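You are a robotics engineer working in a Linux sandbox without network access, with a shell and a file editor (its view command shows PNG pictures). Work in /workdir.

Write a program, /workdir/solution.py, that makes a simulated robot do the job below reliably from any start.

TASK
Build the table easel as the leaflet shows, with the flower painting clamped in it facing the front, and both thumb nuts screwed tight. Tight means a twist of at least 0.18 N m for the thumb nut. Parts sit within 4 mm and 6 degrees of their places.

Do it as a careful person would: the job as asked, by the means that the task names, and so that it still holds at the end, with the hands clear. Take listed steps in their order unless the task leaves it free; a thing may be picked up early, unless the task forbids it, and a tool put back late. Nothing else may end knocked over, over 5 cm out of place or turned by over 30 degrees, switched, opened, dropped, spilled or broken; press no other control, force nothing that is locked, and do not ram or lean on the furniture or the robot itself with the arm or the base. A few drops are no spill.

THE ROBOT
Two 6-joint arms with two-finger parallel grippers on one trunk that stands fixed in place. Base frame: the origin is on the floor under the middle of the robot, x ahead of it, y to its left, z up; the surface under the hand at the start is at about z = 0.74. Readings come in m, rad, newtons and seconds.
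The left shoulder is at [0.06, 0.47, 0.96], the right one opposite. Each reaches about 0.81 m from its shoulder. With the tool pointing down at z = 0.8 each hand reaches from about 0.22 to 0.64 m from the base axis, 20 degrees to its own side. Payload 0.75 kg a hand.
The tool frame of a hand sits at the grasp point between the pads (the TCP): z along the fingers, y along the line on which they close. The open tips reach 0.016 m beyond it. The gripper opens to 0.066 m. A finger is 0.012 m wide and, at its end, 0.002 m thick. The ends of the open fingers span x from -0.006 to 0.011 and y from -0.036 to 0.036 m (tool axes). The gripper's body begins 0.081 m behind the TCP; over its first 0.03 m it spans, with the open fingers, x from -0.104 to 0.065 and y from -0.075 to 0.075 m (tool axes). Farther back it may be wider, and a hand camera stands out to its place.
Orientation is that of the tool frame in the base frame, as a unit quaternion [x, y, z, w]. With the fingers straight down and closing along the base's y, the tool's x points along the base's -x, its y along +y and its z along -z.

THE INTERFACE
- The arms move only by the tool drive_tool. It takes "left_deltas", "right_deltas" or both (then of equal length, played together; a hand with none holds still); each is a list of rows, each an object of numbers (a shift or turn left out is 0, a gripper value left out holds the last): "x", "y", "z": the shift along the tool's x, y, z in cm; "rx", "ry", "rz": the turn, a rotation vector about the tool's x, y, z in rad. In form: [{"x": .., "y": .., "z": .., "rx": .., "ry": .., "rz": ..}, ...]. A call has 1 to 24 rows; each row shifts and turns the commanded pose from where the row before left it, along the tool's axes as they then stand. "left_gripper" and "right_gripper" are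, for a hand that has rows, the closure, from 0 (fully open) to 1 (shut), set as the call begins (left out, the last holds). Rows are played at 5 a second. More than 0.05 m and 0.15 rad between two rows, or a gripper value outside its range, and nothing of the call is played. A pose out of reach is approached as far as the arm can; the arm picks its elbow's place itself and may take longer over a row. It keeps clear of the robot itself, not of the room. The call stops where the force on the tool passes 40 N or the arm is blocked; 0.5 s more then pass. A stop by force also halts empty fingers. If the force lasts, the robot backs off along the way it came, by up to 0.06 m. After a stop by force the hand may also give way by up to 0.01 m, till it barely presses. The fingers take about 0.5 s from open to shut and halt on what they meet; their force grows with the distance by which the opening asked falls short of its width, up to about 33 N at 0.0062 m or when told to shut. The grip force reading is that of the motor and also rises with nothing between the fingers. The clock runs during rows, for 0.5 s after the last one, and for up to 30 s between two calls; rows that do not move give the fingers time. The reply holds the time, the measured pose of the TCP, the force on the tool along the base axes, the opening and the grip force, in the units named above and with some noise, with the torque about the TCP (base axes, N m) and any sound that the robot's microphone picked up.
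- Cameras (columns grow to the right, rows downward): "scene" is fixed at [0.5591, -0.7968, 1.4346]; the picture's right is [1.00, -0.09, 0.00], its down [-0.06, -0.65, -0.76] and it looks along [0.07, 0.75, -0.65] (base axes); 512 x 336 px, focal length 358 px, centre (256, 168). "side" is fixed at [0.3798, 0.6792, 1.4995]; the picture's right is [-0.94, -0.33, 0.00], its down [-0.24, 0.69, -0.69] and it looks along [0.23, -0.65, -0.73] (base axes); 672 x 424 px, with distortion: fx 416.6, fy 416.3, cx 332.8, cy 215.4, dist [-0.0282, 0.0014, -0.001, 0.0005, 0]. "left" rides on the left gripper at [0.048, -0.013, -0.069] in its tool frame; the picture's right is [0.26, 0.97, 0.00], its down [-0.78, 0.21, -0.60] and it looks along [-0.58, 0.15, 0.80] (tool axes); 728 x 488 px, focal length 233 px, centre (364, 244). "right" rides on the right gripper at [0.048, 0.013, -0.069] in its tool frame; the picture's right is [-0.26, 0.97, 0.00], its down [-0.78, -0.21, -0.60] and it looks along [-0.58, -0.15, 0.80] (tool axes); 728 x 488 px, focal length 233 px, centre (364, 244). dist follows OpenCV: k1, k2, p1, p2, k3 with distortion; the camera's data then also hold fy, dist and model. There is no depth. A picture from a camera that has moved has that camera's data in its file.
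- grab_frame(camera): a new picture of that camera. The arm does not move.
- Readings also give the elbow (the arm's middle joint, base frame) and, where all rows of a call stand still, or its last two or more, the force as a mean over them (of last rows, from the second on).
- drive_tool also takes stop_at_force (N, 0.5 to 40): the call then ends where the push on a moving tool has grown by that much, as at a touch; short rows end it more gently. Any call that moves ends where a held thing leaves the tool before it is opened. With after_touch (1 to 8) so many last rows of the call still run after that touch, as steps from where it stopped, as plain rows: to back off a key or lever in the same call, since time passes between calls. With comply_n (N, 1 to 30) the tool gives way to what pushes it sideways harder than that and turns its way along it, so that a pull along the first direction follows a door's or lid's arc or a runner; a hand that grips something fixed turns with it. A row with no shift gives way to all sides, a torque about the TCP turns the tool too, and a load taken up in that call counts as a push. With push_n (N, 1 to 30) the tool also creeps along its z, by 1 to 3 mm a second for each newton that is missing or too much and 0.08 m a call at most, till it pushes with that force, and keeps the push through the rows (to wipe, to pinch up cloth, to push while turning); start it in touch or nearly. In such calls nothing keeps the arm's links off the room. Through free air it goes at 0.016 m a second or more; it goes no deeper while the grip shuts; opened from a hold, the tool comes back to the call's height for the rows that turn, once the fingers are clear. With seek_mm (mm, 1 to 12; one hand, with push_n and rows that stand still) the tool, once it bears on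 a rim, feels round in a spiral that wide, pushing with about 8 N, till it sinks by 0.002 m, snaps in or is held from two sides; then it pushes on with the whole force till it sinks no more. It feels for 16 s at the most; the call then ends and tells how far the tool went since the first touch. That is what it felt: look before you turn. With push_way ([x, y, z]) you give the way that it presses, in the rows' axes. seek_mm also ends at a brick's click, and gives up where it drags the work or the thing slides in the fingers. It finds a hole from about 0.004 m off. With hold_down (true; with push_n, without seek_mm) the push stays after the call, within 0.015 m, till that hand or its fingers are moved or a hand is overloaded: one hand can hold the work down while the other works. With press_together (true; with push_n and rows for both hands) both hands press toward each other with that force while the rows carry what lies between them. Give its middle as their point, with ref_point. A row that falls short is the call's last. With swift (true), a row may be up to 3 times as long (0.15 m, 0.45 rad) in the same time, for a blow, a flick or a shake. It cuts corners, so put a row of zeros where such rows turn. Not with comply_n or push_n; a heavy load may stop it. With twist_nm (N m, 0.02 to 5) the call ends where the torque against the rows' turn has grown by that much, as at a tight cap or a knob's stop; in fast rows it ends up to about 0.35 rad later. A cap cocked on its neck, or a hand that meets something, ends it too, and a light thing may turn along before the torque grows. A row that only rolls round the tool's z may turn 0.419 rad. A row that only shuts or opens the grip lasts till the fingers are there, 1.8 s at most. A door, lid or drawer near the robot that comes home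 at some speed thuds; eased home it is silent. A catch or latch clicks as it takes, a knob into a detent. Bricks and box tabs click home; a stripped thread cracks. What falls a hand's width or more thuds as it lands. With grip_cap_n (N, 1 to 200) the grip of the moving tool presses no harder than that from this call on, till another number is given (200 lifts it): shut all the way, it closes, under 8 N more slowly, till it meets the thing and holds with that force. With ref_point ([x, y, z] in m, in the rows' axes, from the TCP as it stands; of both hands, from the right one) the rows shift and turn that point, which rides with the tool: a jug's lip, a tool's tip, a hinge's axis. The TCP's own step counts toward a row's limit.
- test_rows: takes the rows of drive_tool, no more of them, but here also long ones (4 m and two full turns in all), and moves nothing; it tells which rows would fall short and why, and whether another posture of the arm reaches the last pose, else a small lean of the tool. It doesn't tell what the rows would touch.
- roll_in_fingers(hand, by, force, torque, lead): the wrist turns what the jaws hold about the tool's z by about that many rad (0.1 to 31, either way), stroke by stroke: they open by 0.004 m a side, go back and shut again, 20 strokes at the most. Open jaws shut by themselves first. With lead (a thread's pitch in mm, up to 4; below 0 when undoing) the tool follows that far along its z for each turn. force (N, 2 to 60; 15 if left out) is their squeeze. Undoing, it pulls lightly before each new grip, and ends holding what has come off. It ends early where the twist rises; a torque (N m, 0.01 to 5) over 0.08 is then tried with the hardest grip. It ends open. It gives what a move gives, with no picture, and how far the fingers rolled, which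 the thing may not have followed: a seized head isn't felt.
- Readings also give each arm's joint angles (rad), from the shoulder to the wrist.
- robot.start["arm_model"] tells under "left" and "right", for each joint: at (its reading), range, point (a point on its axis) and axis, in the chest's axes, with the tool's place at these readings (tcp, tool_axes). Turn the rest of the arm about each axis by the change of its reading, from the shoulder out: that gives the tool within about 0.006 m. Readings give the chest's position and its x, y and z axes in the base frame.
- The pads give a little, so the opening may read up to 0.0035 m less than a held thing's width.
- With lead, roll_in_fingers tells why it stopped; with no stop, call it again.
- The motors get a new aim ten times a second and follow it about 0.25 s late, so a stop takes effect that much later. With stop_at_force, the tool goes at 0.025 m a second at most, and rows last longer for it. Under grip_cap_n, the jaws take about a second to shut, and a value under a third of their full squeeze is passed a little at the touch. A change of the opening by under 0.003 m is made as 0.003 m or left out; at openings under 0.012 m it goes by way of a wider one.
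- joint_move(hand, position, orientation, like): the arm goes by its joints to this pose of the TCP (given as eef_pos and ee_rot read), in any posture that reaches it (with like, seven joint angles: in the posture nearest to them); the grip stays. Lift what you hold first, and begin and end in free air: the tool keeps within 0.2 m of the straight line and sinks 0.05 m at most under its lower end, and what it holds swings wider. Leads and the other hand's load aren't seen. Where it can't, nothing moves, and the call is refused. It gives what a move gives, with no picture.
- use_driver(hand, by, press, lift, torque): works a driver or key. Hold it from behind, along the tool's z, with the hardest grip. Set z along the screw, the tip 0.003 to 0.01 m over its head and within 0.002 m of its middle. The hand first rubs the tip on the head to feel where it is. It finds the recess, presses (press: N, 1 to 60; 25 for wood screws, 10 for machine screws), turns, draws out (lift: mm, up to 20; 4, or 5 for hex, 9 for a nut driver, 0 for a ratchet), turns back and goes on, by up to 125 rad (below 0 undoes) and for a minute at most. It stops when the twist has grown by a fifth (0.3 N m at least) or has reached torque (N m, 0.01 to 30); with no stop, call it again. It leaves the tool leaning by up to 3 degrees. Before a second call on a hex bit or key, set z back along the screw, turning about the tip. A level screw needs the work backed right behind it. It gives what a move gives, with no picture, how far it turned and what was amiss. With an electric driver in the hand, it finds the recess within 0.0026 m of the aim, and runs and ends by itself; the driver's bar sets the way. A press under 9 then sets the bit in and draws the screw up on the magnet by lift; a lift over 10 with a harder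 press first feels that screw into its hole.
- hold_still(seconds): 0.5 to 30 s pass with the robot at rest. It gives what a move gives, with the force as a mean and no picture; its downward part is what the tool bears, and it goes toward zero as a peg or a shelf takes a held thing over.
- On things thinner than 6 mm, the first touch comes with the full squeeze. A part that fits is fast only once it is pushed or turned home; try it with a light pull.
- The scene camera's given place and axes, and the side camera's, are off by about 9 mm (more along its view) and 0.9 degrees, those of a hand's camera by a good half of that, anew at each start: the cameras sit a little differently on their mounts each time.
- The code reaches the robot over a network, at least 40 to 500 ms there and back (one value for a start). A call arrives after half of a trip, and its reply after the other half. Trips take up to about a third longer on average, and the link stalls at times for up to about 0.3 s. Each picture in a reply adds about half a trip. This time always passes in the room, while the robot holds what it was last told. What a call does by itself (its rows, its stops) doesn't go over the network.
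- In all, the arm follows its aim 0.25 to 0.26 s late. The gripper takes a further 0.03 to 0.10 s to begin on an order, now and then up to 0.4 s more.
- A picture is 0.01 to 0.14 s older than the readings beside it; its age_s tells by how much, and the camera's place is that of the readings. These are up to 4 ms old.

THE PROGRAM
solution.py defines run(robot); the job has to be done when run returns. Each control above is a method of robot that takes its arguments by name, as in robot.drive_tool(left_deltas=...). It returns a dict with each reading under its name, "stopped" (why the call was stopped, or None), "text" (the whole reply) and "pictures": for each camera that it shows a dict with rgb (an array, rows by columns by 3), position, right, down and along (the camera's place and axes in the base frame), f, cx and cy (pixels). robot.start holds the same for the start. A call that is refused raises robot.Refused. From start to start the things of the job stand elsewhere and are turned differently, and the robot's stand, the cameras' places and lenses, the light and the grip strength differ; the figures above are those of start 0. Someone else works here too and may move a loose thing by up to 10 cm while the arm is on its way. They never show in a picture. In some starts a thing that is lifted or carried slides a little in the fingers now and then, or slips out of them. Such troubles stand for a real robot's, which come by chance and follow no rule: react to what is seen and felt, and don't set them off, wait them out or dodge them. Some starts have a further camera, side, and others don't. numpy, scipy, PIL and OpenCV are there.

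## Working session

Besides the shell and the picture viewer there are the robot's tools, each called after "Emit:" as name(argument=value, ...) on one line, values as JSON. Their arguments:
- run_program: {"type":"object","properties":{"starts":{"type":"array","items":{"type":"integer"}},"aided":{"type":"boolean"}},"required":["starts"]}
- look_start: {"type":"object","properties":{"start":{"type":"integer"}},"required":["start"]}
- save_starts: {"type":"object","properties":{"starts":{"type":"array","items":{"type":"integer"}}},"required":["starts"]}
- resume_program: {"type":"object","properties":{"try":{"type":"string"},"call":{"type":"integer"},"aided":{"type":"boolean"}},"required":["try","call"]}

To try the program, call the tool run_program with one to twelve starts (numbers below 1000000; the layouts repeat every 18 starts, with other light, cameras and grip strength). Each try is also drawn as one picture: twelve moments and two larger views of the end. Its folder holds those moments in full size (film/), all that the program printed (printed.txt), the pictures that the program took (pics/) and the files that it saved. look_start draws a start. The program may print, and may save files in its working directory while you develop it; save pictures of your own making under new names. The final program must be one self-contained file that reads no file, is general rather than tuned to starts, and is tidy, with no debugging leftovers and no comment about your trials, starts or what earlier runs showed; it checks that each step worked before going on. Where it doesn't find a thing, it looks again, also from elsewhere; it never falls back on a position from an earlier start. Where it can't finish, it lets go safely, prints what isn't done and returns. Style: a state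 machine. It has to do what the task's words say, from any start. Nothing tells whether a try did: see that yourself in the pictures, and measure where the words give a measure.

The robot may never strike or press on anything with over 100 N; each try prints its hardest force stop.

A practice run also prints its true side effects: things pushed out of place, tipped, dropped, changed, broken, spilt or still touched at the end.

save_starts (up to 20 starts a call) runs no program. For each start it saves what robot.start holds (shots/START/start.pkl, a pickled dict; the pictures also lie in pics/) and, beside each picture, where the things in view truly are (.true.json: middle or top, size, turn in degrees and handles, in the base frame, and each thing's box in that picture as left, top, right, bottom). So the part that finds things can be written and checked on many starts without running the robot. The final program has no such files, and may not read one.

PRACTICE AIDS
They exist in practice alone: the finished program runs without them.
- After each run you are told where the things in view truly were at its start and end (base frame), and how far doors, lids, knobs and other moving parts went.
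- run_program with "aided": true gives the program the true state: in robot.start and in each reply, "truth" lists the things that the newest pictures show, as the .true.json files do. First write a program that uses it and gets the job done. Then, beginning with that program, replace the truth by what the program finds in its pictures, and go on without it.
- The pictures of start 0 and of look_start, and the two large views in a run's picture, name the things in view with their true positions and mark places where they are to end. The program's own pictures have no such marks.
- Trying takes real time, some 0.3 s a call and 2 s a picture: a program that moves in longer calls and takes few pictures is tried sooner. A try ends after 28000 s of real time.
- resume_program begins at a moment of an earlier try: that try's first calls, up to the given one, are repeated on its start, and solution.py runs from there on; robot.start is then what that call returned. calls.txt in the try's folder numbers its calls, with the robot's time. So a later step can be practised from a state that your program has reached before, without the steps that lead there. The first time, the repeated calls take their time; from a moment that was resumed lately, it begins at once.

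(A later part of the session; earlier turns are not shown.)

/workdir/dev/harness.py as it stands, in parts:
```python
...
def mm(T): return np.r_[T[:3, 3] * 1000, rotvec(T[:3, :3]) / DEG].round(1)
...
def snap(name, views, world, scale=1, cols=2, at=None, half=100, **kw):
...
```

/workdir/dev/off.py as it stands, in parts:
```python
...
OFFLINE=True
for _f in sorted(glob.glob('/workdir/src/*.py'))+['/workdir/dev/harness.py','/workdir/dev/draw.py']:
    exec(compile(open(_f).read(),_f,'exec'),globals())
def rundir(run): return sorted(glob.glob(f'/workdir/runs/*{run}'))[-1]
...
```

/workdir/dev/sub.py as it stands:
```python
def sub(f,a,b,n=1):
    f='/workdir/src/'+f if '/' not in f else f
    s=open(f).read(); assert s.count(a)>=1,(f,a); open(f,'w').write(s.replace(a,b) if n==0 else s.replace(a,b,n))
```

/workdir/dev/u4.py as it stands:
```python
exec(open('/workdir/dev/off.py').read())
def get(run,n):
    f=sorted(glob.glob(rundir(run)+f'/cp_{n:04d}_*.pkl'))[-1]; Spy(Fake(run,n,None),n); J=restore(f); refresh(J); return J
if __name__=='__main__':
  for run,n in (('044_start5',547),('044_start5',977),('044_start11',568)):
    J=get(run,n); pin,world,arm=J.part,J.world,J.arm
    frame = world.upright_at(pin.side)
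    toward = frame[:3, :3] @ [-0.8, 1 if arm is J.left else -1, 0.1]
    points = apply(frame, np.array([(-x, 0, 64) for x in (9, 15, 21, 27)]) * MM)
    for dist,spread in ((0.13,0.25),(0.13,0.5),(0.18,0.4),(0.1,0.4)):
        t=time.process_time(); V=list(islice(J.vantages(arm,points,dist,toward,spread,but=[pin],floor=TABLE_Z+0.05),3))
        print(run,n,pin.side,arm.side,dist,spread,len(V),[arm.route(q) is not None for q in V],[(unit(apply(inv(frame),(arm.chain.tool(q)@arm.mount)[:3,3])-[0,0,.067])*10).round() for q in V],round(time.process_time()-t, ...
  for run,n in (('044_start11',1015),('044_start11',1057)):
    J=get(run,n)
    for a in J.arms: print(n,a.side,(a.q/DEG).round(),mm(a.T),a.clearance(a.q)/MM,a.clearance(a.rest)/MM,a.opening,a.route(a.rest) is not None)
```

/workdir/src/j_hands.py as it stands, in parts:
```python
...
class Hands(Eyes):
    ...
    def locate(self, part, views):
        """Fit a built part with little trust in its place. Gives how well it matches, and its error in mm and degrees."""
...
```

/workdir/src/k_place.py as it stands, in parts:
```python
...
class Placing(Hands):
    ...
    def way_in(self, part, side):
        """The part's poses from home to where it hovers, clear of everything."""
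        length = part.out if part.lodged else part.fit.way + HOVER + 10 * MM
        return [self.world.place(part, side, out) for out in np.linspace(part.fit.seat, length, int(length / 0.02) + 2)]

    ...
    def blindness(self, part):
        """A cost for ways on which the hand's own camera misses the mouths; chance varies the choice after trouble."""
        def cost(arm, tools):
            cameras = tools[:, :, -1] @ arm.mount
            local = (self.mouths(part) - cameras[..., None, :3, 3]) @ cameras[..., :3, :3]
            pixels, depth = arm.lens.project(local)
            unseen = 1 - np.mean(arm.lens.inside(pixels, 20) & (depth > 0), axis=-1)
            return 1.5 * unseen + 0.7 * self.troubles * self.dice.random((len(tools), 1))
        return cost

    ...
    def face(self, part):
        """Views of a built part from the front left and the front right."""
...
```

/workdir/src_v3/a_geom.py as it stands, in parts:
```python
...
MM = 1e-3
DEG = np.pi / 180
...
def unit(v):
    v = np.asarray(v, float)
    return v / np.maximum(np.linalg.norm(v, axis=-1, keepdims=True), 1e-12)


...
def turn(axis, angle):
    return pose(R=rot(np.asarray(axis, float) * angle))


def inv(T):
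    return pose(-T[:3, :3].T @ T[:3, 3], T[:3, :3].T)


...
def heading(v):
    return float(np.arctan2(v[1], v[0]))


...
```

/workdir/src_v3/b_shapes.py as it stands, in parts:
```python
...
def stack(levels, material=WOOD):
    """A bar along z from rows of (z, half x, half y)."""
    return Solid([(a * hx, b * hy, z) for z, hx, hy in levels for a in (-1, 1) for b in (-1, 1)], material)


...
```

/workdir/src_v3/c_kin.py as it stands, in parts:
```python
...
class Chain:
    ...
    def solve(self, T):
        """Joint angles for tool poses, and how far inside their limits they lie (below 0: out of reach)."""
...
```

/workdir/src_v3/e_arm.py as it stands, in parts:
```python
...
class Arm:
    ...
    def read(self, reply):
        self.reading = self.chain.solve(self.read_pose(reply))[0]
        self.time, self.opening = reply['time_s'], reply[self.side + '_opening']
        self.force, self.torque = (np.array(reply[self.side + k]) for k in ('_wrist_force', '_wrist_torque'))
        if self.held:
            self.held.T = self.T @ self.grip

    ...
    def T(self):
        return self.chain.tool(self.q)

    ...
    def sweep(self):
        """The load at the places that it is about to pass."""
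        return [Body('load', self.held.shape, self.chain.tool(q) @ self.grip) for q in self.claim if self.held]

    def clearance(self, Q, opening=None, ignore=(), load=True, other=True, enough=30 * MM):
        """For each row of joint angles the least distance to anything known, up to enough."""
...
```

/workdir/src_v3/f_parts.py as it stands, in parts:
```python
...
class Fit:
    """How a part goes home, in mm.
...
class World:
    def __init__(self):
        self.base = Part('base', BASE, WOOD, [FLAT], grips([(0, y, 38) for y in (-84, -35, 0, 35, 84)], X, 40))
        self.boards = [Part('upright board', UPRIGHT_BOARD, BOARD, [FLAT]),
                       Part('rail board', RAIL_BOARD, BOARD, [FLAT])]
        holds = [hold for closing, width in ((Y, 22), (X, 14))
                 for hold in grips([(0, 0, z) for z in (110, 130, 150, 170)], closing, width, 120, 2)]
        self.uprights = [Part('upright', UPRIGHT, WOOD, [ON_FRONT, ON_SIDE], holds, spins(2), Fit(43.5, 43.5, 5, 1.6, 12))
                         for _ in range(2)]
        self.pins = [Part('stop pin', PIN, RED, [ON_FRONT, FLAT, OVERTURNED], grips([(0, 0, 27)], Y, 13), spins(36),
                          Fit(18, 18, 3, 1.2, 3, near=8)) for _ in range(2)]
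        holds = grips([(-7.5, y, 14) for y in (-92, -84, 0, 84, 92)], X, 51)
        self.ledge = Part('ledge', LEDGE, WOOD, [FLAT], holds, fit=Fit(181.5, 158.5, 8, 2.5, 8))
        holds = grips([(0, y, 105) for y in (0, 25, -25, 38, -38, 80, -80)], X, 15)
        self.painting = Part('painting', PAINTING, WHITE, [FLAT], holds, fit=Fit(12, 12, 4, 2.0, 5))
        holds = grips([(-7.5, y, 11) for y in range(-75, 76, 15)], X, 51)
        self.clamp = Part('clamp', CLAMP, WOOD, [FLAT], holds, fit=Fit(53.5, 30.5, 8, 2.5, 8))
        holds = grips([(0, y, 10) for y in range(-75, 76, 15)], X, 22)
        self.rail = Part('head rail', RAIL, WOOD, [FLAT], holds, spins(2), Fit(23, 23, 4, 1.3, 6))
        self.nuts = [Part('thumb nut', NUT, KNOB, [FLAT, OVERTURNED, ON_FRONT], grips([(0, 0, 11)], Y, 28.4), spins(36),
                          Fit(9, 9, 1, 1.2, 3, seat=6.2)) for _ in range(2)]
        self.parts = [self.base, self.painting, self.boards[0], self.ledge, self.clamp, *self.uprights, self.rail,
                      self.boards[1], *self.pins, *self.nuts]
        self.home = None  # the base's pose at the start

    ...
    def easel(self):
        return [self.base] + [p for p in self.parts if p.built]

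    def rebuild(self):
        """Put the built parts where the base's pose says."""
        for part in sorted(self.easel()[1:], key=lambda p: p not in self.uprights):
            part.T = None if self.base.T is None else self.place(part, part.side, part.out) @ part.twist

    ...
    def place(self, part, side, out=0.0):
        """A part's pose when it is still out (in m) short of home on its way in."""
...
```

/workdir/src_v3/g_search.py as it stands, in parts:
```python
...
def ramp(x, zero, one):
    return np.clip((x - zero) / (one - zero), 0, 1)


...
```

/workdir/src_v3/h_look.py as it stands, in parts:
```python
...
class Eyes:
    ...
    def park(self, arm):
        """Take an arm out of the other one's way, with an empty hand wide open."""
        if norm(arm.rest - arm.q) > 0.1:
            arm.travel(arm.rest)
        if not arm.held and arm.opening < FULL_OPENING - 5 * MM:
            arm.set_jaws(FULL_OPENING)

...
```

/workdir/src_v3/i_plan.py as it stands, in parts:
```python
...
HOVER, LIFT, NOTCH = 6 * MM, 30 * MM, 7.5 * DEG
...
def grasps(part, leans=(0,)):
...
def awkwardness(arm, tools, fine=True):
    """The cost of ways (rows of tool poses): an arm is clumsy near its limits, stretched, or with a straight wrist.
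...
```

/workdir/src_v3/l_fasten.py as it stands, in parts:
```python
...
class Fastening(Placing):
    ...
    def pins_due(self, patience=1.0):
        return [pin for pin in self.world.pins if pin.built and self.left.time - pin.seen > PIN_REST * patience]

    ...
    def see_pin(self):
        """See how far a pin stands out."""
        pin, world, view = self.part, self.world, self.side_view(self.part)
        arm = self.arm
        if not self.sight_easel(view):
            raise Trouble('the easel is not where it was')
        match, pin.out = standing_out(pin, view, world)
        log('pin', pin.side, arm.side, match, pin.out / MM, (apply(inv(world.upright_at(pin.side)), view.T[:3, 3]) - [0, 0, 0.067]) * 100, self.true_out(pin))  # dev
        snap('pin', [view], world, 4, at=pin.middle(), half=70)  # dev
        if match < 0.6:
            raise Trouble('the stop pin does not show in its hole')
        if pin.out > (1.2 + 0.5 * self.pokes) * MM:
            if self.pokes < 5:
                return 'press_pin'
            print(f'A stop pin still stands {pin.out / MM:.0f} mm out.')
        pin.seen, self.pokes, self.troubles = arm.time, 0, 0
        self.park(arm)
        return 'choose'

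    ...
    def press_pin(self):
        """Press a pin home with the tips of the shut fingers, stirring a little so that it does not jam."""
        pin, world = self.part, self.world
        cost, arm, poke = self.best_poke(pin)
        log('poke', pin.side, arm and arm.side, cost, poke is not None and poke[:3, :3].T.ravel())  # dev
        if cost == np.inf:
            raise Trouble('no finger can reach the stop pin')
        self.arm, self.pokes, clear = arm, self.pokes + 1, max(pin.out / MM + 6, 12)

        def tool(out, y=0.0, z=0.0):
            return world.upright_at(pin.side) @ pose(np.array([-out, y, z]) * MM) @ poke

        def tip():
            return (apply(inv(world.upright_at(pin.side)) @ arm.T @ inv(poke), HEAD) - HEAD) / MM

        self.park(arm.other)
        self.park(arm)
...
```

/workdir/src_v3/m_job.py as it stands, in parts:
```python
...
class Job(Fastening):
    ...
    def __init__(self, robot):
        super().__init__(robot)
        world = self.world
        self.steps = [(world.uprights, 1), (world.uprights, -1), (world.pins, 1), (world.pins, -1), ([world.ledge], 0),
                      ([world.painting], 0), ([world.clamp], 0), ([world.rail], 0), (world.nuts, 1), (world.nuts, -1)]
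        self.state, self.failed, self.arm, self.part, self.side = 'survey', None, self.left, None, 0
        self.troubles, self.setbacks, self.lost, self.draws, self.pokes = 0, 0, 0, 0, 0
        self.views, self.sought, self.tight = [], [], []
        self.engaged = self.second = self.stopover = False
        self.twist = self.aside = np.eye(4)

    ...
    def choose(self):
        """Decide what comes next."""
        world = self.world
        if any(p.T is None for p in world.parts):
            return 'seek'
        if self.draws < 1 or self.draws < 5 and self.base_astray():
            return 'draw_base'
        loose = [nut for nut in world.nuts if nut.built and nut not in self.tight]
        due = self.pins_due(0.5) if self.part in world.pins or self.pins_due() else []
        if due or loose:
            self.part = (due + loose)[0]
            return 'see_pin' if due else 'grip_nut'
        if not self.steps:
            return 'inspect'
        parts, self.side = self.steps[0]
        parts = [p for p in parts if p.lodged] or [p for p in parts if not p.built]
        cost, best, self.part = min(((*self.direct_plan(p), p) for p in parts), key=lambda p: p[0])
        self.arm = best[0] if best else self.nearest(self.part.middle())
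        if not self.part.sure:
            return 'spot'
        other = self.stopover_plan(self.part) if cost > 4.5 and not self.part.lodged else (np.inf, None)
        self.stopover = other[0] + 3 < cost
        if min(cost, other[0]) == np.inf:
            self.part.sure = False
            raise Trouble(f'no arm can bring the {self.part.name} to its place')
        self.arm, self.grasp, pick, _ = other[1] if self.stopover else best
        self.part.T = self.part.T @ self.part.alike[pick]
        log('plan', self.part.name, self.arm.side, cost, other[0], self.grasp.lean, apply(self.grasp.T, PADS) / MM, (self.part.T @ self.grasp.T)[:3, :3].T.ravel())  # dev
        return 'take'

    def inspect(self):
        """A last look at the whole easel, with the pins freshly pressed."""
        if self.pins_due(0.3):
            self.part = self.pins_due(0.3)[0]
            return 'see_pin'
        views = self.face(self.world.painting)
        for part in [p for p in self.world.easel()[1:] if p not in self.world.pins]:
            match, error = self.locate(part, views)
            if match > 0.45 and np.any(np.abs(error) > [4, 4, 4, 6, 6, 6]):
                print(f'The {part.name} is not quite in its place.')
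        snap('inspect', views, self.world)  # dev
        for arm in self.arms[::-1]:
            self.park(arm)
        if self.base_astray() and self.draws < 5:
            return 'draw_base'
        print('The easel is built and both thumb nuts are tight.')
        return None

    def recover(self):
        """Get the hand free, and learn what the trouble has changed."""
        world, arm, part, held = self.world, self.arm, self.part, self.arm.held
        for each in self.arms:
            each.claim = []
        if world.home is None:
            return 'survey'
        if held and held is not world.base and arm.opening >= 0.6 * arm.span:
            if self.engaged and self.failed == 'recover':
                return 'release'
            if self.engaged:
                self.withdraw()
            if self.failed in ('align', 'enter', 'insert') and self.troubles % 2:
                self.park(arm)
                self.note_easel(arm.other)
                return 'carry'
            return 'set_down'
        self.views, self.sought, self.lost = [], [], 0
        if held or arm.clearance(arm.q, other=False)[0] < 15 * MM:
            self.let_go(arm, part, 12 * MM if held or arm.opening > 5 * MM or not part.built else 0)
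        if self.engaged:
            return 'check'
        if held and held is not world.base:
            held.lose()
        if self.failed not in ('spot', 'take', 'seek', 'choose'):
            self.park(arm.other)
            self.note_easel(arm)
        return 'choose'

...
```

```bash
cd /workdir && python - <<'E'
exec(open('/workdir/dev/sub.py').read())
sub('k_place.py','''        """A cost for ways on which the hand's own camera misses the mouths; chance varies the choice after trouble."""
        def cost(arm, tools):
            cameras = tools[:, :, -1] @ arm.mount
''','''        """A cost for ways on which the hand's own camera misses the mouths, or sees only the head of a pin.

        After trouble, chance varies the choice.
        """
        hover = self.way_in(part, self.side)[-1]

        def cost(arm, tools):
            cameras = tools[:, :, -1] @ arm.mount
            end_on = ramp(unit(cameras[..., :3, 3] - hover[:3, 3]) @ hover[:3, 2], np.cos(23 * DEG), np.cos(12 * DEG))
''')
sub('k_place.py','''            return 1.5 * unseen + 0.7 * self.troubles * self.dice.random((len(tools), 1))
''','''            chance = 0.7 * self.troubles * self.dice.random((len(tools), 1))
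            return 1.5 * unseen + 2 * end_on * (part in self.world.pins) + chance
''')
sub('f_parts.py','Fit(43.5, 43.5, 5, 1.6, 12)','Fit(43.5, 43.5, 5, 1.2, 12)')
sub('f_parts.py','Fit(18, 18, 3, 1.2, 3, near=8)','Fit(18, 18, 3, 1.0, 3, near=8)')
E
grep -n "def ramp" -A3 src/a_geom.py; for s in 3 8 9 10 12 17; do echo "--- $s"; grep -E "stroke|\] pin " runs/047_start$s/log.txt | sed 's/  */ /g' | sed -E 's/\[[-0-9. ]*\] \(/(/; s/, \(\[.*//' | awk '{printf "%s | ", $0}'; echo; grep "\] turn " runs/047_start$s/log.txt | awk '{printf "%d ", $4}' | cut -c1-250;echo; done
```

```text
--- 3
[344] pin 1 left 0.94 0.0 ([0.4] | [406] pin -1 right 0.86 0.0 ([0.1] | [561] pin -1 right 0.75 0.0 ([0.5] | [566] pin 1 left 0.86 0.75 ([1.6] | [754] pin -1 right 0.68 0.0 ([0.5] | [759] pin 1 left 0.87 0.5 ([2.5] | [761] stroke left 13 45.56 | [899] pin -1 right 0.74 0.0 ([0.5] | [904] pin 1 left 0.73 3.0 ([4.7] | [928] pin 1 left 0.89 0.0 ([-0.3] | [980] stroke right 9 52.53 | [1084] pin -1 right 0.7 0.0 ([0.5] | [1089] pin 1 left 0.87 0.5 ([0.6] | [1091] stroke right 9 52.66 | [1207] pin -1 right 0.79 0.0 ([0.5] | [1212] pin 1 left 0.89 0.0 ([0.6] | 
89 89 89 89 89 89 89 89 89 90 89 89 89 89 89 90 90 89 89 90 90 89 89 89 22 8 59 59 59 59 59 59 59 60 59 59 60 60 60 59 59 60 60 60 59 60 60 60 60 60 59 59 60 60 59 60 59 60 58 59 59 60 27 2 

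--- 8
[394] pin 1 left 0.9 0.0 ([0.7] | [465] pin -1 right 0.88 0.0 ([1.6] | [565] pin -1 right 0.62 0.0 ([1.6] | [570] pin 1 left 0.76 0.0 ([0.5] | [758] pin -1 right 0.76 0.0 ([1.9] | [763] pin 1 left 0.76 0.25 ([1.8] | [809] stroke left 17 45.13 | [913] pin -1 right 0.8 0.0 ([1.6] | [918] pin 1 left 0.53 1.75 ([3.7] | [930] pin 1 right 0.68 1.75 ([3.7] | [961] pin 1 right 0.72 0.0 ([-0.4] | [967] pin -1 right 0.81 0.0 ([0.6] | [969] stroke left 17 44.99 | [1039] stroke right 13 52.54 | [1126] pin -1 right 0.71 0.0 ([0.6] | [1131] pin 1 left 0.67 0.0 ([0.6] | [1133] stroke right 13 52.39 | [1209] pin -1 right 0.85 0.0 ([0.3] | [1214] pin 1 left 0.77 0.0 ([0.6] | 
119 119 119 119 119 119 119 120 119 120 120 120 119 119 119 120 119 119 30 5 7 89 89 89 90 90 89 90 89 89 89 89 89 90 89 89 90 89 89 90 89 90 90 89 89 10 7 

--- 9
[376] pin 1 left 0.94 0.0 ([-0.3] | [462] pin 1 left 0.93 0.0 ([0.0] | [467] pin -1 right 0.9 0.5 ([0.2] | [638] pin 1 left 0.89 0.25 ([0.9] | [643] pin -1 right 0.81 0.5 ([0.6] | [797] pin 1 left 0.92 1.0 ([1.4] | [802] pin -1 right 0.87 0.5 ([0.6] | [855] stroke left 15 44.92 | [957] pin 1 left 0.84 3.0 ([3.2] | [981] pin 1 left 0.91 0.0 ([0.6] | [986] pin -1 right 0.91 2.75 ([3.6] | [1009] pin -1 right 0.87 0.0 ([0.1] | [1011] stroke left 15 44.91 | [1090] stroke right 5 52.46 | [1166] pin 1 left 0.88 0.0 ([2.0] | [1171] pin -1 right 0.87 0.0 ([0.5] | [1173] stroke right 5 52.55 | [1364] pin 1 left 0.9 0.0 ([1.6] | [1369] pin -1 right 0.91 0.0 ([0.5] | [1371] stroke right 5 52.66 | [1506] pin 1 left 0.9 0.0 ([2.0] | [1511] pin -1 right 0.91 0.0 ([1.4] | 
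105 104 104 104 105 104 105 105 105 104 105 104 105 105 105 105 104 105 104 105 103 11 12 29 30 30 30 30 29 29 29 29 29 30 29 29 29 29 29 30 29 29 29 29 30 30 30 30 29 29 30 29 29 29 29 30 30 30 29 29 30 29 29 29 29 29 29 29 29 30 30 29 29 29 29 30 2

--- 10
[285] pin 1 left 0.94 0.0 ([0.6] | [355] pin -1 right 0.88 0.0 ([0.5] | [527] pin -1 right 0.81 0.75 ([2.7] | [533] pin 1 left 0.87 0.5 ([1.6] | [711] pin -1 right 0.85 0.5 ([2.7] | [717] pin 1 left 0.85 0.5 ([2.5] | [720] stroke left 17 45.33 | [841] pin -1 right 0.9 4.75 ([5.8] | [868] pin -1 right 0.79 0.0 ([0.5] | [874] pin 1 left 0.92 5.5 ([5.1] | [905] pin 1 left 0.83 0.0 ([0.8] | [952] stroke right 15 52.5 | [1035] pin -1 right 0.8 0.0 ([1.7] | [1040] pin 1 left 0.83 0.0 ([0.8] | [1042] stroke right 13 45.25 | [1122] pin -1 right 0.86 0.5 ([2.6] | [1127] pin 1 left 0.87 0.0 ([1.7] | 
120 119 119 119 119 119 119 119 120 119 120 119 119 119 120 119 120 119 22 3 105 105 105 104 105 105 105 105 105 105 104 105 89 90 90 90 89 90 89 90 90 90 18 8 

--- 12
[372] pin 1 left 0.94 0.0 ([0.8] | [438] pin -1 right 0.88 0.0 ([0.5] | [607] pin 1 right 0.86 0.5 ([1.1] | [613] pin -1 right 0.78 0.25 ([1.4] | [796] pin 1 left 0.88 0.75 ([1.1] | [801] pin -1 right 0.69 0.0 ([1.8] | [875] stroke left 17 45.08 | [950] pin 1 left 0.94 3.0 ([2.9] | [978] pin 1 left 0.74 0.0 ([0.4] | [983] pin -1 right 0.74 2.75 ([2.6] | [1006] pin -1 right 0.71 0.0 ([0.4] | [1008] stroke left 17 44.93 | [1103] stroke left 11 45.02 | [1174] pin 1 left 0.83 1.25 ([2.6] | [1201] pin 1 left 0.74 0.25 ([0.4] | [1207] pin -1 right 0.83 0.0 ([0.5] | [1209] stroke left 11 44.88 | [1346] pin 1 left 0.88 1.5 ([1.6] | [1373] pin 1 left 0.87 0.0 ([-0.3] | [1378] pin -1 right 0.81 0.0 ([1.5] | 
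119 119 119 119 119 119 119 119 119 119 120 120 119 119 119 119 119 119 32 5 75 75 75 74 75 74 75 75 75 74 74 74 75 74 75 74 74 74 75 75 74 74 75 74 74 74 74 74 74 30 7 

--- 17
[358] pin 1 left 0.94 0.0 ([-0.2] | [716] pin 1 left 0.93 0.5 ([0.8] | [778] pin -1 right 0.89 0.0 ([0.5] | [783] pin 1 left 0.91 0.0 ([1.1] | [947] pin 1 left 0.84 0.5 ([2.0] | [952] pin -1 right 0.8 0.0 ([1.4] | [1124] pin 1 left 0.8 1.0 ([3.3] | [1129] pin -1 right 0.9 0.0 ([1.4] | [1131] stroke left 17 45.18 | [1241] pin 1 left 0.84 4.0 ([4.6] | [1267] pin 1 left 0.78 0.0 ([0.8] | [1273] pin -1 right 0.89 0.0 ([0.4] | [1322] stroke right 11 52.48 | [1441] pin 1 left 0.84 0.0 ([0.8] | [1446] pin -1 right 0.85 0.0 ([0.4] | [1448] stroke right 11 52.6 | [1519] pin 1 left 0.84 0.0 ([0.8] | [1524] pin -1 right 0.92 0.0 ([1.3] | 
119 119 120 119 119 119 119 119 119 119 119 119 119 119 119 119 119 119 31 5 74 75 74 74 75 75 75 75 74 75 75 74 75 74 75 75 75 75 74 74 74 74 74 75 74 75 75 74 75 26 7 
```

```bash
cd /workdir && cat > /tmp/a.py <<'E'
exec(open('/workdir/dev/u9.py').read().split("\nif __name__")[0])
for run in ('047_start9','047_start3','045_start13'):
    n=int(os.path.basename(sorted(glob.glob(rundir(run)+'/cp_*_choose10@*'))[0])[3:7])
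    J=get(run,n); nut=[x for x in J.world.nuts if x not in J.tight][0]; nut.twist=np.eye(4); J.world.rebuild()
    print(run,nut.T[:3,3]/MM,mm(inv(J.world.home)@J.world.base.T))
    for arm in J.arms:
      for g in grasps(nut):
        if not(g.T[1,1]>0 and -0.9<g.T[2,2]<-0.1): continue
        hold=g.T
        middle = heading(nut.T[:3, 3] - arm.chain.shoulder) - heading((nut.T @ hold)[:3, 2])
        tools = nut.T @ np.array([turn(Z, middle - a) @ hold for a in np.arange(-10, 11) * NOTCH])
        Q,m=arm.chain.solve(tools); aw=awkwardness(arm, np.stack([tools[:-1], tools[1:]], axis=1))
        if np.min(aw)>20: continue
        cl=arm.clearance(Q[1:], 42 * MM, [nut], False, False, 9 * MM)/MM
        print(arm.side[0],'%3d %+d'%(np.arccos(-hold[2,2])/DEG,np.sign(hold[2,0])),''.join('#' if a>9 else str(int(a)) for a in aw),''.join('#' if c<0 else str(min(int(c),9)) for c in cl),'elbow %d'%(Q[10,2]/DEG),len(sweep(arm,nut,hold)))
E
python /tmp/a.py
```

```text
047_start9 [ 604.   -16.5 1001.9] [-20.5   1.7   2.2  -0.    0.   24.6]
l  82 -1 #####1000##0001##### 032822############## elbow 69 1
l  74 -1 #####500####005##### #159841000########## elbow 65 1
l  67 -1 ######20033002###### ##16999994########## elbow 59 3
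l  60 -1 #######300003####### ###2699995########## elbow 49 3
l  52 -1 #########77######### 1###159999620####### elbow 33 1
l  52 +1 ########6##6######## 0###3799992######### elbow 38 1
l  59 +1 #######10##01####### ###3899992########## elbow 52 3
l  67 +1 ######001##100###### ##2799999########### elbow 61 4
l  75 +1 #####300####003##### #13644300########### elbow 66 2
l  82 +1 #####0000##0000##### 02232############### elbow 70 1
r  82 -1 ####10000##00001#### 93899999988998721399 elbow 77 5
r  74 -1 ####5000####0005#### 94899999999999886499 elbow 73 4
r  67 -1 #####1002##2001##### 95399999999999993599 elbow 68 4
r  60 -1 ######00000000###### 99279999999999972999 elbow 59 4
r  52 -1 #######300003####### 99527999999999726999 elbow 48 5
r  45 -1 #################### 99941589999985379999 elbow 29 1
r  44 +1 #################### 99913799999997349999 elbow 36 1
r  52 +1 ######600##006###### 99349999999999945999 elbow 52 3
r  59 +1 #####5000##0005##### 99389999999999983999 elbow 62 4
r  67 +1 #####0004##4000##### 92499999999999994499 elbow 69 4
r  75 +1 ####4000####0004#### 92677777777777743499 elbow 74 4
r  82 +1 ####10000##00001#### 9145566655555531#299 elbow 78 6
047_start3 [598.3 -45.8 999.5] [-25.9  23.2  -0.2   0.   -0.   21.8]
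l  82 -1 ######001##100###### #24622############## elbow 63 1
l  74 -1 ######30####03###### ##35751000########## elbow 59 1
l  67 -1 #######200002####### ###3799996########## elbow 51 2
l  60 -1 ########6336######## 2###379996########## elbow 39 1
l  59 +1 ########3##3######## 1##0489992########## elbow 43 1
l  67 +1 #######00##00####### ##0489999########### elbow 53 3
l  75 +1 ######20####02###### ##2444300########### elbow 60 1
l  82 +1 ######001##100###### #2333############### elbow 64 1
r  82 -1 ###200000##000002### 47999999988998822159 elbow 85 6
r  74 -1 ###600003##300006### 45999999999999985549 elbow 81 5
r  67 -1 ####0000####0000#### 50999999999999999#59 elbow 76 5
r  60 -1 ####500000000005#### 72899999999999998299 elbow 69 5
r  52 -1 #####4000000004##### 92299999999999992399 elbow 60 9
r  45 -1 #######300003####### 98#48999999999842999 elbow 47 5
r  37 +1 #################### 995#3799999997328999 elbow 33 1
r  44 +1 ######501##105###### 96059999999999950899 elbow 51 3
r  52 +1 #####2000##0002##### 91499999999999994299 elbow 63 4
r  59 +1 ####30000##00003#### 61999999999999999189 elbow 71 5
r  67 +1 ####0000####0000#### 21999999999999999149 elbow 78 5
r  75 +1 ###500002##200005### 26777777777777744239 elbow 82 5
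r  82 +1 ###200000##000002### 1455556665555532##39 elbow 85 6
045_start13 [ 594.7   -3.4 1000.3] [-36.1   4.2   0.7   0.1   0.   24.2]
l  82 -1 ####40000##00004#### 257822############## elbow 75 1
l  74 -1 #####000####000##### #348841000########## elbow 71 2
l  67 -1 #####3001##1003##### #039999994########## elbow 65 4
l  60 -1 ######20000002###### ##16999995########## elbow 57 3
l  52 -1 #######610026####### ###16999995242###### elbow 45 4
l  52 +1 #######30##03####### ###27999992######### elbow 49 2
l  59 +1 ######000##000###### ##27999992######2### elbow 59 4
l  67 +1 #####1002##2001##### #12999998######40### elbow 67 4
l  75 +1 ####8000####0007#### #35743300########### elbow 72 3
l  82 +1 ####30000##00003#### 23432############### elbow 76 1
r  82 -1 ####20000##00002#### 94899999988998821499 elbow 77 5
r  74 -1 ####5000####0006#### 94799999999999886499 elbow 73 4
r  67 -1 #####1002##2001##### 95399999999999993699 elbow 67 4
r  60 -1 ######00000000###### 99279999999999972999 elbow 59 4
r  52 -1 #######300003####### 99627999999999726999 elbow 48 5
r  44 +1 #################### 99923799999997349999 elbow 35 1
r  52 +1 ######710##017###### 99448999999999945999 elbow 51 3
r  59 +1 #####6000##0006##### 99389999999999983999 elbow 62 4
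r  67 +1 #####0004##5000##### 92399999999999993599 elbow 69 4
r  75 +1 ####40008###0004#### 92677777777777744499 elbow 74 4
r  82 +1 ####10000##00001#### 9145566655555532#399 elbow 78 6
```

```bash
cd /workdir && python - <<'E'
exec(open('/workdir/dev/sub.py').read())
sub('m_job.py','''        due = self.pins_due(0.5) if self.part in world.pins or self.pins_due() else []
''','''        due = self.pins_due(0.5) if self.part in world.pins or self.pins_due() else []
        due = self.pins_due(0.35) if self.inspected else due
''')
sub('m_job.py','''        if not self.steps:
            return 'inspect'
''','''        if not self.steps:
            return 'finish' if self.inspected else 'inspect'
''')
a=open('/workdir/src/m_job.py').read()
i,j=a.index('    def inspect(self):'),a.index('    def recover(self):')
a=a[:i]+'''    def inspect(self):
        """A last look at the whole easel. The pins are seen to after it."""
        views = self.face(self.world.painting)
        for part in [p for p in self.world.easel()[1:] if p not in self.world.pins]:
            match, error = self.locate(part, views)
            if match > 0.45 and np.any(np.abs(error) > [4, 4, 4, 6, 6, 6]):
                print(f'The {part.name} is not quite in its place.')
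        snap('inspect', views, self.world)  # dev
        for pin in self.world.pins:
            pin.seen = -np.inf
        self.inspected = True
        return 'choose'

    def finish(self):
        for arm in self.arms:
            self.park(arm)
        print('The easel is built and both thumb nuts are tight.')
        return None

'''+a[j:]
a=a.replace("self.engaged = self.second = self.stopover = False","self.engaged = self.second = self.stopover = self.inspected = False")
open('/workdir/src/m_job.py','w').write(a)
sub('l_fasten.py',"if pin.out > (1.2 + 0.5 * self.pokes) * MM:","if pin.out > ((0.6 if self.inspected else 1.2) + 0.5 * self.pokes) * MM:")
E
grep -n "def standing_out" -A22 src/g_search.py; grep -n "ramp" src/a_geom.py; grep -n "def refresh" -A14 dev/harness.py; dev/build.sh dev/main.py
```

```text
247:def standing_out(pin, view, world):
248-    """Slide a built pin along its hole to where its head covers most red. Gives how red that is, and how far out."""
249-    outs, eye = np.arange(-1, 16.1, 0.25) * MM, view.T[:3, 3]
250-    poses = [world.place(pin, pin.side, out) for out in outs]
251-    rows, columns = np.nonzero(cover(view, [(T, PIN.solids[1]) for T in poses[::8]], 5))
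252-    rays = view.rays(np.c_[columns, rows])
253-    r, g, _ = view.colours()[rows, columns].T + 1
254-    red = ramp((r - g) / (r + g), 0.3, 0.45)
255-    behind = cast([b for b in world.known() if b is not pin] + view.grippers(), eye, rays)[0]
256-    heads = []
257-    for T in poses:
258-        far, _, material = PIN.cast(apply(inv(T), eye), rays @ T[:3, :3])
259-        heads.append((far < behind) & (material == RED))
260-    best = np.argmax(heads @ (2 * red - 1))
261-    pin.T = poses[best]
262-    return heads[best] @ red / (heads[best].sum() + 10), max(outs[best], 0.0)
263-
264-
265-def shown(view, part, world):
266-    """The share of a part that is in a view and not hidden by other things."""
267-    points = apply(part.T, part.shape.hull[::len(part.shape.hull) // 40 + 1])
268-    return np.mean(visible(view, points, [b for b in world.known() if b is not part], 8 * MM))
269-
81:def refresh(E):
82-    """new static part data into a restored world"""
83-    fresh = World(); names = [p.name for p in fresh.parts]; E.world.parts.sort(key=lambda p: names.index(p.name))
84-    for k, v in fresh.__dict__.items(): E.world.__dict__.setdefault(k, v)
85-    for p, n in zip(E.world.parts, fresh.parts):
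86-        for k, v in n.__dict__.items():
87-            if k in ('grips', 'alike', 'rests', 'shape', 'material', 'fit', 'play', 'halves', 'leans') or k not in p.__dict__: setattr(p, k, v)
88-    for a in E.arms:
89-        out, sight = (unit([1, -k * np.sign(a.chain.shoulder[1]), 0]) for k in (0.25, 1.6))
90-        a.rest = a.chain.solve(pose(a.chain.shoulder + 0.33 * out + 0.08 * Z, np.column_stack([-sight, np.cross(sight, -Z), -Z])))[0]
91-        c = Chain(_START0['arm_model'][a.side], np.zeros(3)); a.chain.low, a.chain.high = c.low, c.high
92-_START0 = pickle.load(open('/workdir/shots/0/start.pkl', 'rb'))
93-
94-_refresh = refresh
95:def refresh(E):
96-    _refresh(E)
97-    if isinstance(E, Job):
98-        for k, v in dict(pokes=0, sought=[], aside=np.eye(4)).items(): E.__dict__.setdefault(k, v)
2624 solution.py
```

```bash
cd /workdir && python - <<'E'
exec(open('/workdir/dev/sub.py').read())
sub('l_fasten.py',"            if self.pokes < 5:\n","            if self.pokes < 5 and self.all_pokes < 24:\n")
sub('l_fasten.py',"        self.arm, self.pokes, clear = arm, self.pokes + 1, max(pin.out / MM + 6, 12)\n","        self.pokes, self.all_pokes = self.pokes + 1, self.all_pokes + 1\n        self.arm, clear = arm, max(pin.out / MM + 6, 12)\n")
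sub('m_job.py',"        self.troubles, self.setbacks, self.lost, self.draws, self.pokes = 0, 0, 0, 0, 0\n","        self.troubles = self.setbacks = self.lost = self.draws = self.pokes = self.all_pokes = 0\n")
sub('/workdir/dev/harness.py',"dict(pokes=0, sought","dict(pokes=0, all_pokes=0, inspected=False, sought")
E
grep -n "def ramp" -A3 src/*.py; dev/build.sh dev/main.py
```

```text
src/g_search.py:9:def ramp(x, zero, one):
src/g_search.py-10-    return np.clip((x - zero) / (one - zero), 0, 1)
src/g_search.py-11-
src/g_search.py-12-
2625 solution.py
```

Emit:
run_program(starts=[36,38,40,41,43,47,49,52], aided=true)

```text
start 36: the program ran to its end; ended at 2853 s after 1224 calls; force stops 0; side effects: none; picture: runs/048_start36/film.png
truly, at the start (base frame, m): easel upright middle [0.557, -0.282, 0.763], turned -180.0 degrees; stop pin middle [0.454, -0.152, 0.765], turned 72.0 degrees; easel upright middle [0.621, -0.281, 0.763], turned -180.0 degrees; stop pin middle [0.51, -0.133, 0.757], turned 164.0 degrees; easel ledge middle [0.478, 0.291, 0.761], turned -93.0 degrees; flower painting middle [0.674, 0.28, 0.808], turned -93.0 degrees; canvas clamp middle [0.559, 0.286, 0.757], turned -93.0 degrees; head rail middle [0.625, 0.283, 0.755], turned -93.0 degrees; thumb nut middle [0.487, -0.307, 0.756], turned 90.0 degrees; thumb nut middle [0.507, -0.417, 0.756], turned 84.0 degrees; easel base middle [0.594, -0.005, 0.765], turned -90.0 degrees; rail board middle [0.57, 0.286, 0.754], turned -93.0 degrees
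truly, at the end (base frame, m): easel upright middle [0.545, 0.065, 0.876], turned -67.0 degrees; stop pin middle [0.586, -0.048, 0.815], turned 107.0 degrees; easel upright middle [0.591, -0.045, 0.876], turned -67.0 degrees; stop pin middle [0.54, 0.063, 0.815], turned -62.0 degrees; easel ledge middle [0.562, 0.007, 0.834], turned -67.0 degrees; flower painting middle [0.551, 0.003, 0.894], turned -67.0 degrees; canvas clamp middle [0.56, 0.007, 0.957], turned -67.0 degrees; head rail middle [0.566, 0.01, 0.987], turned -68.0 degrees; thumb nut middle [0.59, -0.046, 1.002], turned -15.0 degrees; thumb nut middle [0.544, 0.065, 1.002], turned 145.0 degrees; upright board middle [0.549, -0.281, 0.754], turned -90.0 degrees; rail board middle [0.57, 0.286, 0.754], turned -93.0 degrees
The easel is built and both thumb nuts are tight.

start 38: the program ran to its end; ended at 2876 s after 1350 calls; force stops 0; side effects: none; picture: runs/048_start38/film.png
truly, at the start (base frame, m): easel upright middle [0.551, -0.223, 0.763], turned 176.0 degrees; stop pin middle [0.433, -0.296, 0.757], turned -103.0 degrees; easel upright middle [0.615, -0.227, 0.763], turned 176.0 degrees; stop pin middle [0.44, -0.349, 0.765], turned 61.0 degrees; easel ledge middle [0.487, 0.348, 0.761], turned -93.0 degrees; flower painting middle [0.682, 0.336, 0.808], turned -93.0 degrees; canvas clamp middle [0.567, 0.343, 0.757], turned -93.0 degrees; head rail middle [0.634, 0.339, 0.755], turned -93.0 degrees; thumb nut middle [0.463, -0.251, 0.756], turned -36.0 degrees; thumb nut middle [0.475, -0.311, 0.756], turned 86.0 degrees; upright board middle [0.543, -0.222, 0.754], turned -94.0 degrees; easel base middle [0.594, 0.045, 0.765], turned -90.0 degrees
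truly, at the end (base frame, m): easel upright middle [0.54, 0.105, 0.875], turned -66.0 degrees; stop pin middle [0.534, 0.103, 0.815], turned 110.0 degrees; easel upright middle [0.588, -0.004, 0.875], turned -66.0 degrees; stop pin middle [0.582, -0.006, 0.815], turned 111.0 degrees; easel ledge middle [0.557, 0.048, 0.834], turned -66.0 degrees; flower painting middle [0.547, 0.044, 0.895], turned -66.0 degrees; canvas clamp middle [0.557, 0.048, 0.958], turned -66.0 degrees; head rail middle [0.564, 0.051, 0.987], turned -66.0 degrees; thumb nut middle [0.54, 0.105, 1.002], turned 27.0 degrees; thumb nut middle [0.588, -0.004, 1.002], turned 157.0 degrees; rail board middle [0.58, 0.342, 0.754], turned -92.0 degrees; upright board middle [0.543, -0.222, 0.754], turned -94.0 degrees
see_pin: the easel is not where it was
The easel is built and both thumb nuts are tight.

start 40: the program ran to its end; ended at 2545 s after 1141 calls; force stops 0; side effects: none; picture: runs/048_start40/film.png
truly, at the start (base frame, m): easel upright middle [0.507, -0.223, 0.763], turned -177.0 degrees; stop pin middle [0.397, -0.106, 0.765], turned 139.0 degrees; easel upright middle [0.571, -0.22, 0.763], turned -177.0 degrees; stop pin middle [0.466, -0.168, 0.765], turned 30.0 degrees; easel ledge middle [0.412, 0.295, 0.761], turned -93.0 degrees; flower painting middle [0.608, 0.284, 0.808], turned -93.0 degrees; canvas clamp middle [0.493, 0.291, 0.757], turned -93.0 degrees; head rail middle [0.559, 0.287, 0.755], turned -93.0 degrees; thumb nut middle [0.419, -0.237, 0.756], turned -135.0 degrees; thumb nut middle [0.409, -0.378, 0.754], turned 119.0 degrees; upright board middle [0.499, -0.223, 0.754], turned -87.0 degrees; easel base middle [0.544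, 0.045, 0.765], turned -90.0 degrees; violet bottle cap middle [0.681, -0.084, 0.746], turned -21.0 degrees; white bottle cap middle [0.709, -0.019, 0.746], turned 77.0 degrees; yellow bottle cap middle [0.744, -0.085, 0.746], turned -99.0 degrees; rail board middle [0.503, 0.29, 0.754], turned -93.0 degrees
truly, at the end (base frame, m): easel upright middle [0.515, 0.116, 0.875], turned -75.0 degrees; stop pin middle [0.539, -0.001, 0.815], turned 100.0 degrees; easel upright middle [0.546, 0.001, 0.876], turned -76.0 degrees; stop pin middle [0.509, 0.115, 0.815], turned 101.0 degrees; easel ledge middle [0.523, 0.056, 0.834], turned -75.0 degrees; flower painting middle [0.514, 0.054, 0.895], turned -76.0 degrees; canvas clamp middle [0.524, 0.057, 0.958], turned -75.0 degrees; head rail middle [0.532, 0.059, 0.987], turned -75.0 degrees; thumb nut middle [0.546, 0.001, 1.002], turned 172.0 degrees; thumb nut middle [0.516, 0.116, 1.002], turned -120.0 degrees; rail board middle [0.503, 0.29, 0.754], turned -93.0 degrees; upright board middle [0.499, -0.223, 0.754], turned -87.0 degrees; cork ring middle [0.709, 0.355, 0.744], turned 90.0 degrees
The easel is built and both thumb nuts are tight.

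start 41: the program ran to its end; ended at 3057 s after 1316 calls; force stops 0; side effects: none; picture: runs/048_start41/film.png
truly, at the start (base frame, m): easel upright middle [0.505, -0.213, 0.763], turned 175.0 degrees; stop pin middle [0.397, -0.146, 0.757], turned 74.0 degrees; easel upright middle [0.569, -0.218, 0.763], turned 175.0 degrees; stop pin middle [0.402, -0.083, 0.757], turned 121.0 degrees; easel ledge middle [0.409, 0.34, 0.761], turned -92.0 degrees; flower painting middle [0.605, 0.331, 0.808], turned -92.0 degrees; canvas clamp middle [0.49, 0.336, 0.757], turned -92.0 degrees; head rail middle [0.55, 0.401, 0.755], turned -95.0 degrees; thumb nut middle [0.454, -0.208, 0.756], turned 157.0 degrees; thumb nut middle [0.435, -0.277, 0.756], turned 10.0 degrees; upright board middle [0.497, -0.212, 0.754], turned -95.0 degrees; rail board middle [0.501, 0.336, 0.754], turned -92.0 degrees; easel base middle [0.544, 0.095, 0.765], turned -90.0 degrees
truly, at the end (base frame, m): easel upright middle [0.507, 0.136, 0.875], turned -67.0 degrees; stop pin middle [0.501, 0.134, 0.815], turned -62.0 degrees; easel upright middle [0.554, 0.026, 0.875], turned -67.0 degrees; stop pin middle [0.548, 0.024, 0.815], turned -69.0 degrees; easel ledge middle [0.524, 0.078, 0.834], turned -67.0 degrees; flower painting middle [0.514, 0.075, 0.895], turned -68.0 degrees; canvas clamp middle [0.523, 0.078, 0.958], turned -67.0 degrees; head rail middle [0.53, 0.082, 0.987], turned 113.0 degrees; thumb nut middle [0.553, 0.026, 1.002], turned 114.0 degrees; thumb nut middle [0.506, 0.136, 1.002], turned -21.0 degrees; rail board middle [0.499, 0.336, 0.754], turned -92.0 degrees; upright board middle [0.497, -0.212, 0.754], turned -95.0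 degrees; cork ring middle [0.694, 0.325, 0.744], turned 90.0 degrees; cork ring middle [0.709, 0.405, 0.744], turned 90.0 degrees; easel base middle [0.526, 0.08, 0.765], turned -67.0 degrees
carry: the head rail has left the fingers
see_pin: the easel is not where it was
see_pin: the easel is not where it was
The easel is built and both thumb nuts are tight.

start 43: the program ran to its end; ended at 2651 s after 1244 calls; force stops 0; side effects: none; picture: runs/048_start43/film.png
truly, at the start (base frame, m): easel upright middle [0.437, -0.217, 0.763], turned -179.0 degrees; stop pin middle [0.34, -0.133, 0.767], turned 177.0 degrees; easel upright middle [0.501, -0.216, 0.763], turned -179.0 degrees; stop pin middle [0.556, -0.184, 0.757], turned 32.0 degrees; easel ledge middle [0.349, 0.332, 0.761], turned -91.0 degrees; flower painting middle [0.545, 0.328, 0.808], turned -91.0 degrees; canvas clamp middle [0.43, 0.331, 0.757], turned -91.0 degrees; head rail middle [0.496, 0.329, 0.755], turned -91.0 degrees; thumb nut middle [0.382, -0.229, 0.756], turned 49.0 degrees; thumb nut middle [0.381, -0.356, 0.756], turned -18.0 degrees; upright board middle [0.429, -0.216, 0.754], turned -89.0 degrees; easel base middle [0.494, 0.045, 0.765], turned -90.0 degrees; rail board middle [0.44, 0.33, 0.754], turned -91.0 degrees; violet bottle cap middle [0.631, -0.084, 0.746], turned -21.0 degrees; white bottle cap middle [0.659, -0.019, 0.746], turned 77.0 degrees
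truly, at the end (base frame, m): easel upright middle [0.53, -0.001, 0.875], turned -69.0 degrees; stop pin middle [0.524, -0.003, 0.815], turned -70.0 degrees; easel upright middle [0.486, 0.11, 0.875], turned -68.0 degrees; stop pin middle [0.48, 0.108, 0.815], turned 113.0 degrees; easel ledge middle [0.501, 0.052, 0.834], turned -68.0 degrees; flower painting middle [0.493, 0.05, 0.895], turned -68.0 degrees; canvas clamp middle [0.501, 0.052, 0.958], turned -68.0 degrees; head rail middle [0.508, 0.055, 0.987], turned -68.0 degrees; thumb nut middle [0.53, -0.001, 1.002], turned -100.0 degrees; thumb nut middle [0.486, 0.11, 1.002], turned -151.0 degrees; rail board middle [0.44, 0.33, 0.754], turned -91.0 degrees; upright board middle [0.429, -0.216, 0.754], turned -89.0 degrees; cork ring middle [0.659, 0.355, 0.744], turned 90.0 degrees; cork ring middle [0.644, 0.275, 0.744], turned 90.0 degrees; peg picture board middle [0.694, -0.415, 0.754], turned -90.0 degrees
The easel is built and both thumb nuts are tight.

start 47: the program ran to its end; ended at 2595 s after 1199 calls; force stops 0; side effects: none; picture: runs/048_start47/film.png
truly, at the start (base frame, m): easel upright middle [0.516, -0.319, 0.763], turned 178.0 degrees; stop pin middle [0.399, -0.281, 0.757], turned -124.0 degrees; easel upright middle [0.58, -0.321, 0.763], turned 178.0 degrees; stop pin middle [0.48, -0.196, 0.765], turned 159.0 degrees; easel ledge middle [0.413, 0.18, 0.761], turned -89.0 degrees; flower painting middle [0.609, 0.182, 0.808], turned -89.0 degrees; canvas clamp middle [0.494, 0.181, 0.757], turned -89.0 degrees; head rail middle [0.561, 0.182, 0.755], turned -89.0 degrees; thumb nut middle [0.446, -0.341, 0.756], turned 88.0 degrees; thumb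 nut middle [0.427, -0.462, 0.754], turned 134.0 degrees; rail board middle [0.505, 0.181, 0.754], turned -89.0 degrees; easel base middle [0.544, -0.055, 0.765], turned -90.0 degrees; upright board middle [0.508, -0.318, 0.754], turned -92.0 degrees; violet bottle cap middle [0.681, -0.184, 0.746], turned -21.0 degrees; violet print cap middle [0.709, 0.085, 0.746], turned -90.0 degrees
truly, at the end (base frame, m): easel upright middle [0.545, -0.112, 0.876], turned -75.0 degrees; stop pin middle [0.539, -0.113, 0.815], turned -75.0 degrees; easel upright middle [0.514, 0.003, 0.876], turned -74.0 degrees; stop pin middle [0.507, 0.002, 0.815], turned -73.0 degrees; easel ledge middle [0.522, -0.056, 0.834], turned -74.0 degrees; flower painting middle [0.515, -0.058, 0.895], turned -75.0 degrees; canvas clamp middle [0.523, -0.056, 0.958], turned -75.0 degrees; head rail middle [0.531, -0.054, 0.987], turned -75.0 degrees; thumb nut middle [0.546, -0.112, 1.002], turned -95.0 degrees; thumb nut middle [0.514, 0.004, 1.002], turned -103.0 degrees; upright board middle [0.508, -0.318, 0.754], turned -92.0 degrees; rail board middle [0.505, 0.181, 0.754], turned -89.0 degrees
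The easel is built and both thumb nuts are tight.

start 49: the program ran to its end; ended at 3929 s after 1804 calls; force stops 0; side effects: none; picture: runs/048_start49/film.png
truly, at the start (base frame, m): easel upright middle [0.551, -0.219, 0.763], turned 178.0 degrees; stop pin middle [0.444, -0.34, 0.765], turned 129.0 degrees; easel upright middle [0.615, -0.222, 0.763], turned 178.0 degrees; stop pin middle [0.507, -0.426, 0.746], turned 1.0 degrees; easel ledge middle [0.474, 0.314, 0.761], turned -98.0 degrees; flower painting middle [0.668, 0.287, 0.808], turned -98.0 degrees; canvas clamp middle [0.555, 0.303, 0.757], turned -98.0 degrees; head rail middle [0.623, 0.342, 0.755], turned 87.0 degrees; thumb nut middle [0.495, -0.229, 0.756], turned 105.0 degrees; thumb nut middle [0.481, -0.284, 0.756], turned -33.0 degrees; upright board middle [0.543, -0.219, 0.754], turned -92.0 degrees; easel base middle [0.594, 0.045, 0.765], turned -90.0 degrees; rail board middle [0.565, 0.302, 0.754], turned -98.0 degrees
truly, at the end (base frame, m): easel upright middle [0.545, 0.105, 0.876], turned -63.0 degrees; stop pin middle [0.538, 0.102, 0.815], turned 126.0 degrees; easel upright middle [0.598, -0.002, 0.876], turned -64.0 degrees; stop pin middle [0.592, -0.004, 0.815], turned 115.0 degrees; easel ledge middle [0.564, 0.048, 0.834], turned -64.0 degrees; flower painting middle [0.556, 0.045, 0.895], turned -64.0 degrees; canvas clamp middle [0.565, 0.049, 0.958], turned -63.0 degrees; head rail middle [0.572, 0.052, 0.987], turned 116.0 degrees; thumb nut middle [0.598, -0.001, 1.002], turned 62.0 degrees; thumb nut middle [0.545, 0.106, 1.002], turned 156.0 degrees; rail board middle [0.569, 0.301, 0.754], turned -96.0 degrees; upright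 board middle [0.543, -0.219, 0.754], turned -92.0 degrees
The easel is built and both thumb nuts are tight.

start 52: the program ran to its end; ended at 2623 s after 1232 calls; force stops 0; side effects: none; picture: runs/048_start52/film.png
truly, at the start (base frame, m): easel upright middle [0.554, -0.351, 0.763], turned -177.0 degrees; stop pin middle [0.515, -0.235, 0.755], turned -90.0 degrees; easel upright middle [0.618, -0.347, 0.763], turned -177.0 degrees; stop pin middle [0.446, -0.409, 0.757], turned 127.0 degrees; easel ledge middle [0.46, 0.316, 0.761], turned -72.0 degrees; flower painting middle [0.675, 0.248, 0.808], turned -87.0 degrees; canvas clamp middle [0.56, 0.241, 0.757], turned -87.0 degrees; head rail middle [0.626, 0.245, 0.755], turned -87.0 degrees; thumb nut middle [0.482, -0.352, 0.756], turned 73.0 degrees; thumb nut middle [0.508, -0.473, 0.756], turned -125.0 degrees; upright board middle [0.546, -0.351, 0.754], turned -87.0 degrees; easel base middle [0.594, -0.055, 0.765], turned -90.0 degrees; rail board middle [0.57, 0.242, 0.754], turned -87.0 degrees
truly, at the end (base frame, m): easel upright middle [0.544, 0.02, 0.876], turned -66.0 degrees; stop pin middle [0.586, -0.091, 0.815], turned -82.0 degrees; easel upright middle [0.592, -0.089, 0.876], turned -67.0 degrees; stop pin middle [0.538, 0.018, 0.815], turned 117.0 degrees; easel ledge middle [0.561, -0.037, 0.834], turned -66.0 degrees; flower painting middle [0.553, -0.04, 0.895], turned -66.0 degrees; canvas clamp middle [0.56, -0.038, 0.958], turned -66.0 degrees; head rail middle [0.567, -0.034, 0.987], turned -67.0 degrees; thumb nut middle [0.591, -0.089, 1.002], turned -46.0 degrees; thumb nut middle [0.543, 0.02, 1.002], turned -175.0 degrees; upright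 board middle [0.546, -0.351, 0.754], turned -87.0 degrees; rail board middle [0.571, 0.242, 0.754], turned -86.0 degrees
take: the head rail is no longer where it was
The easel is built and both thumb nuts are tight.
```

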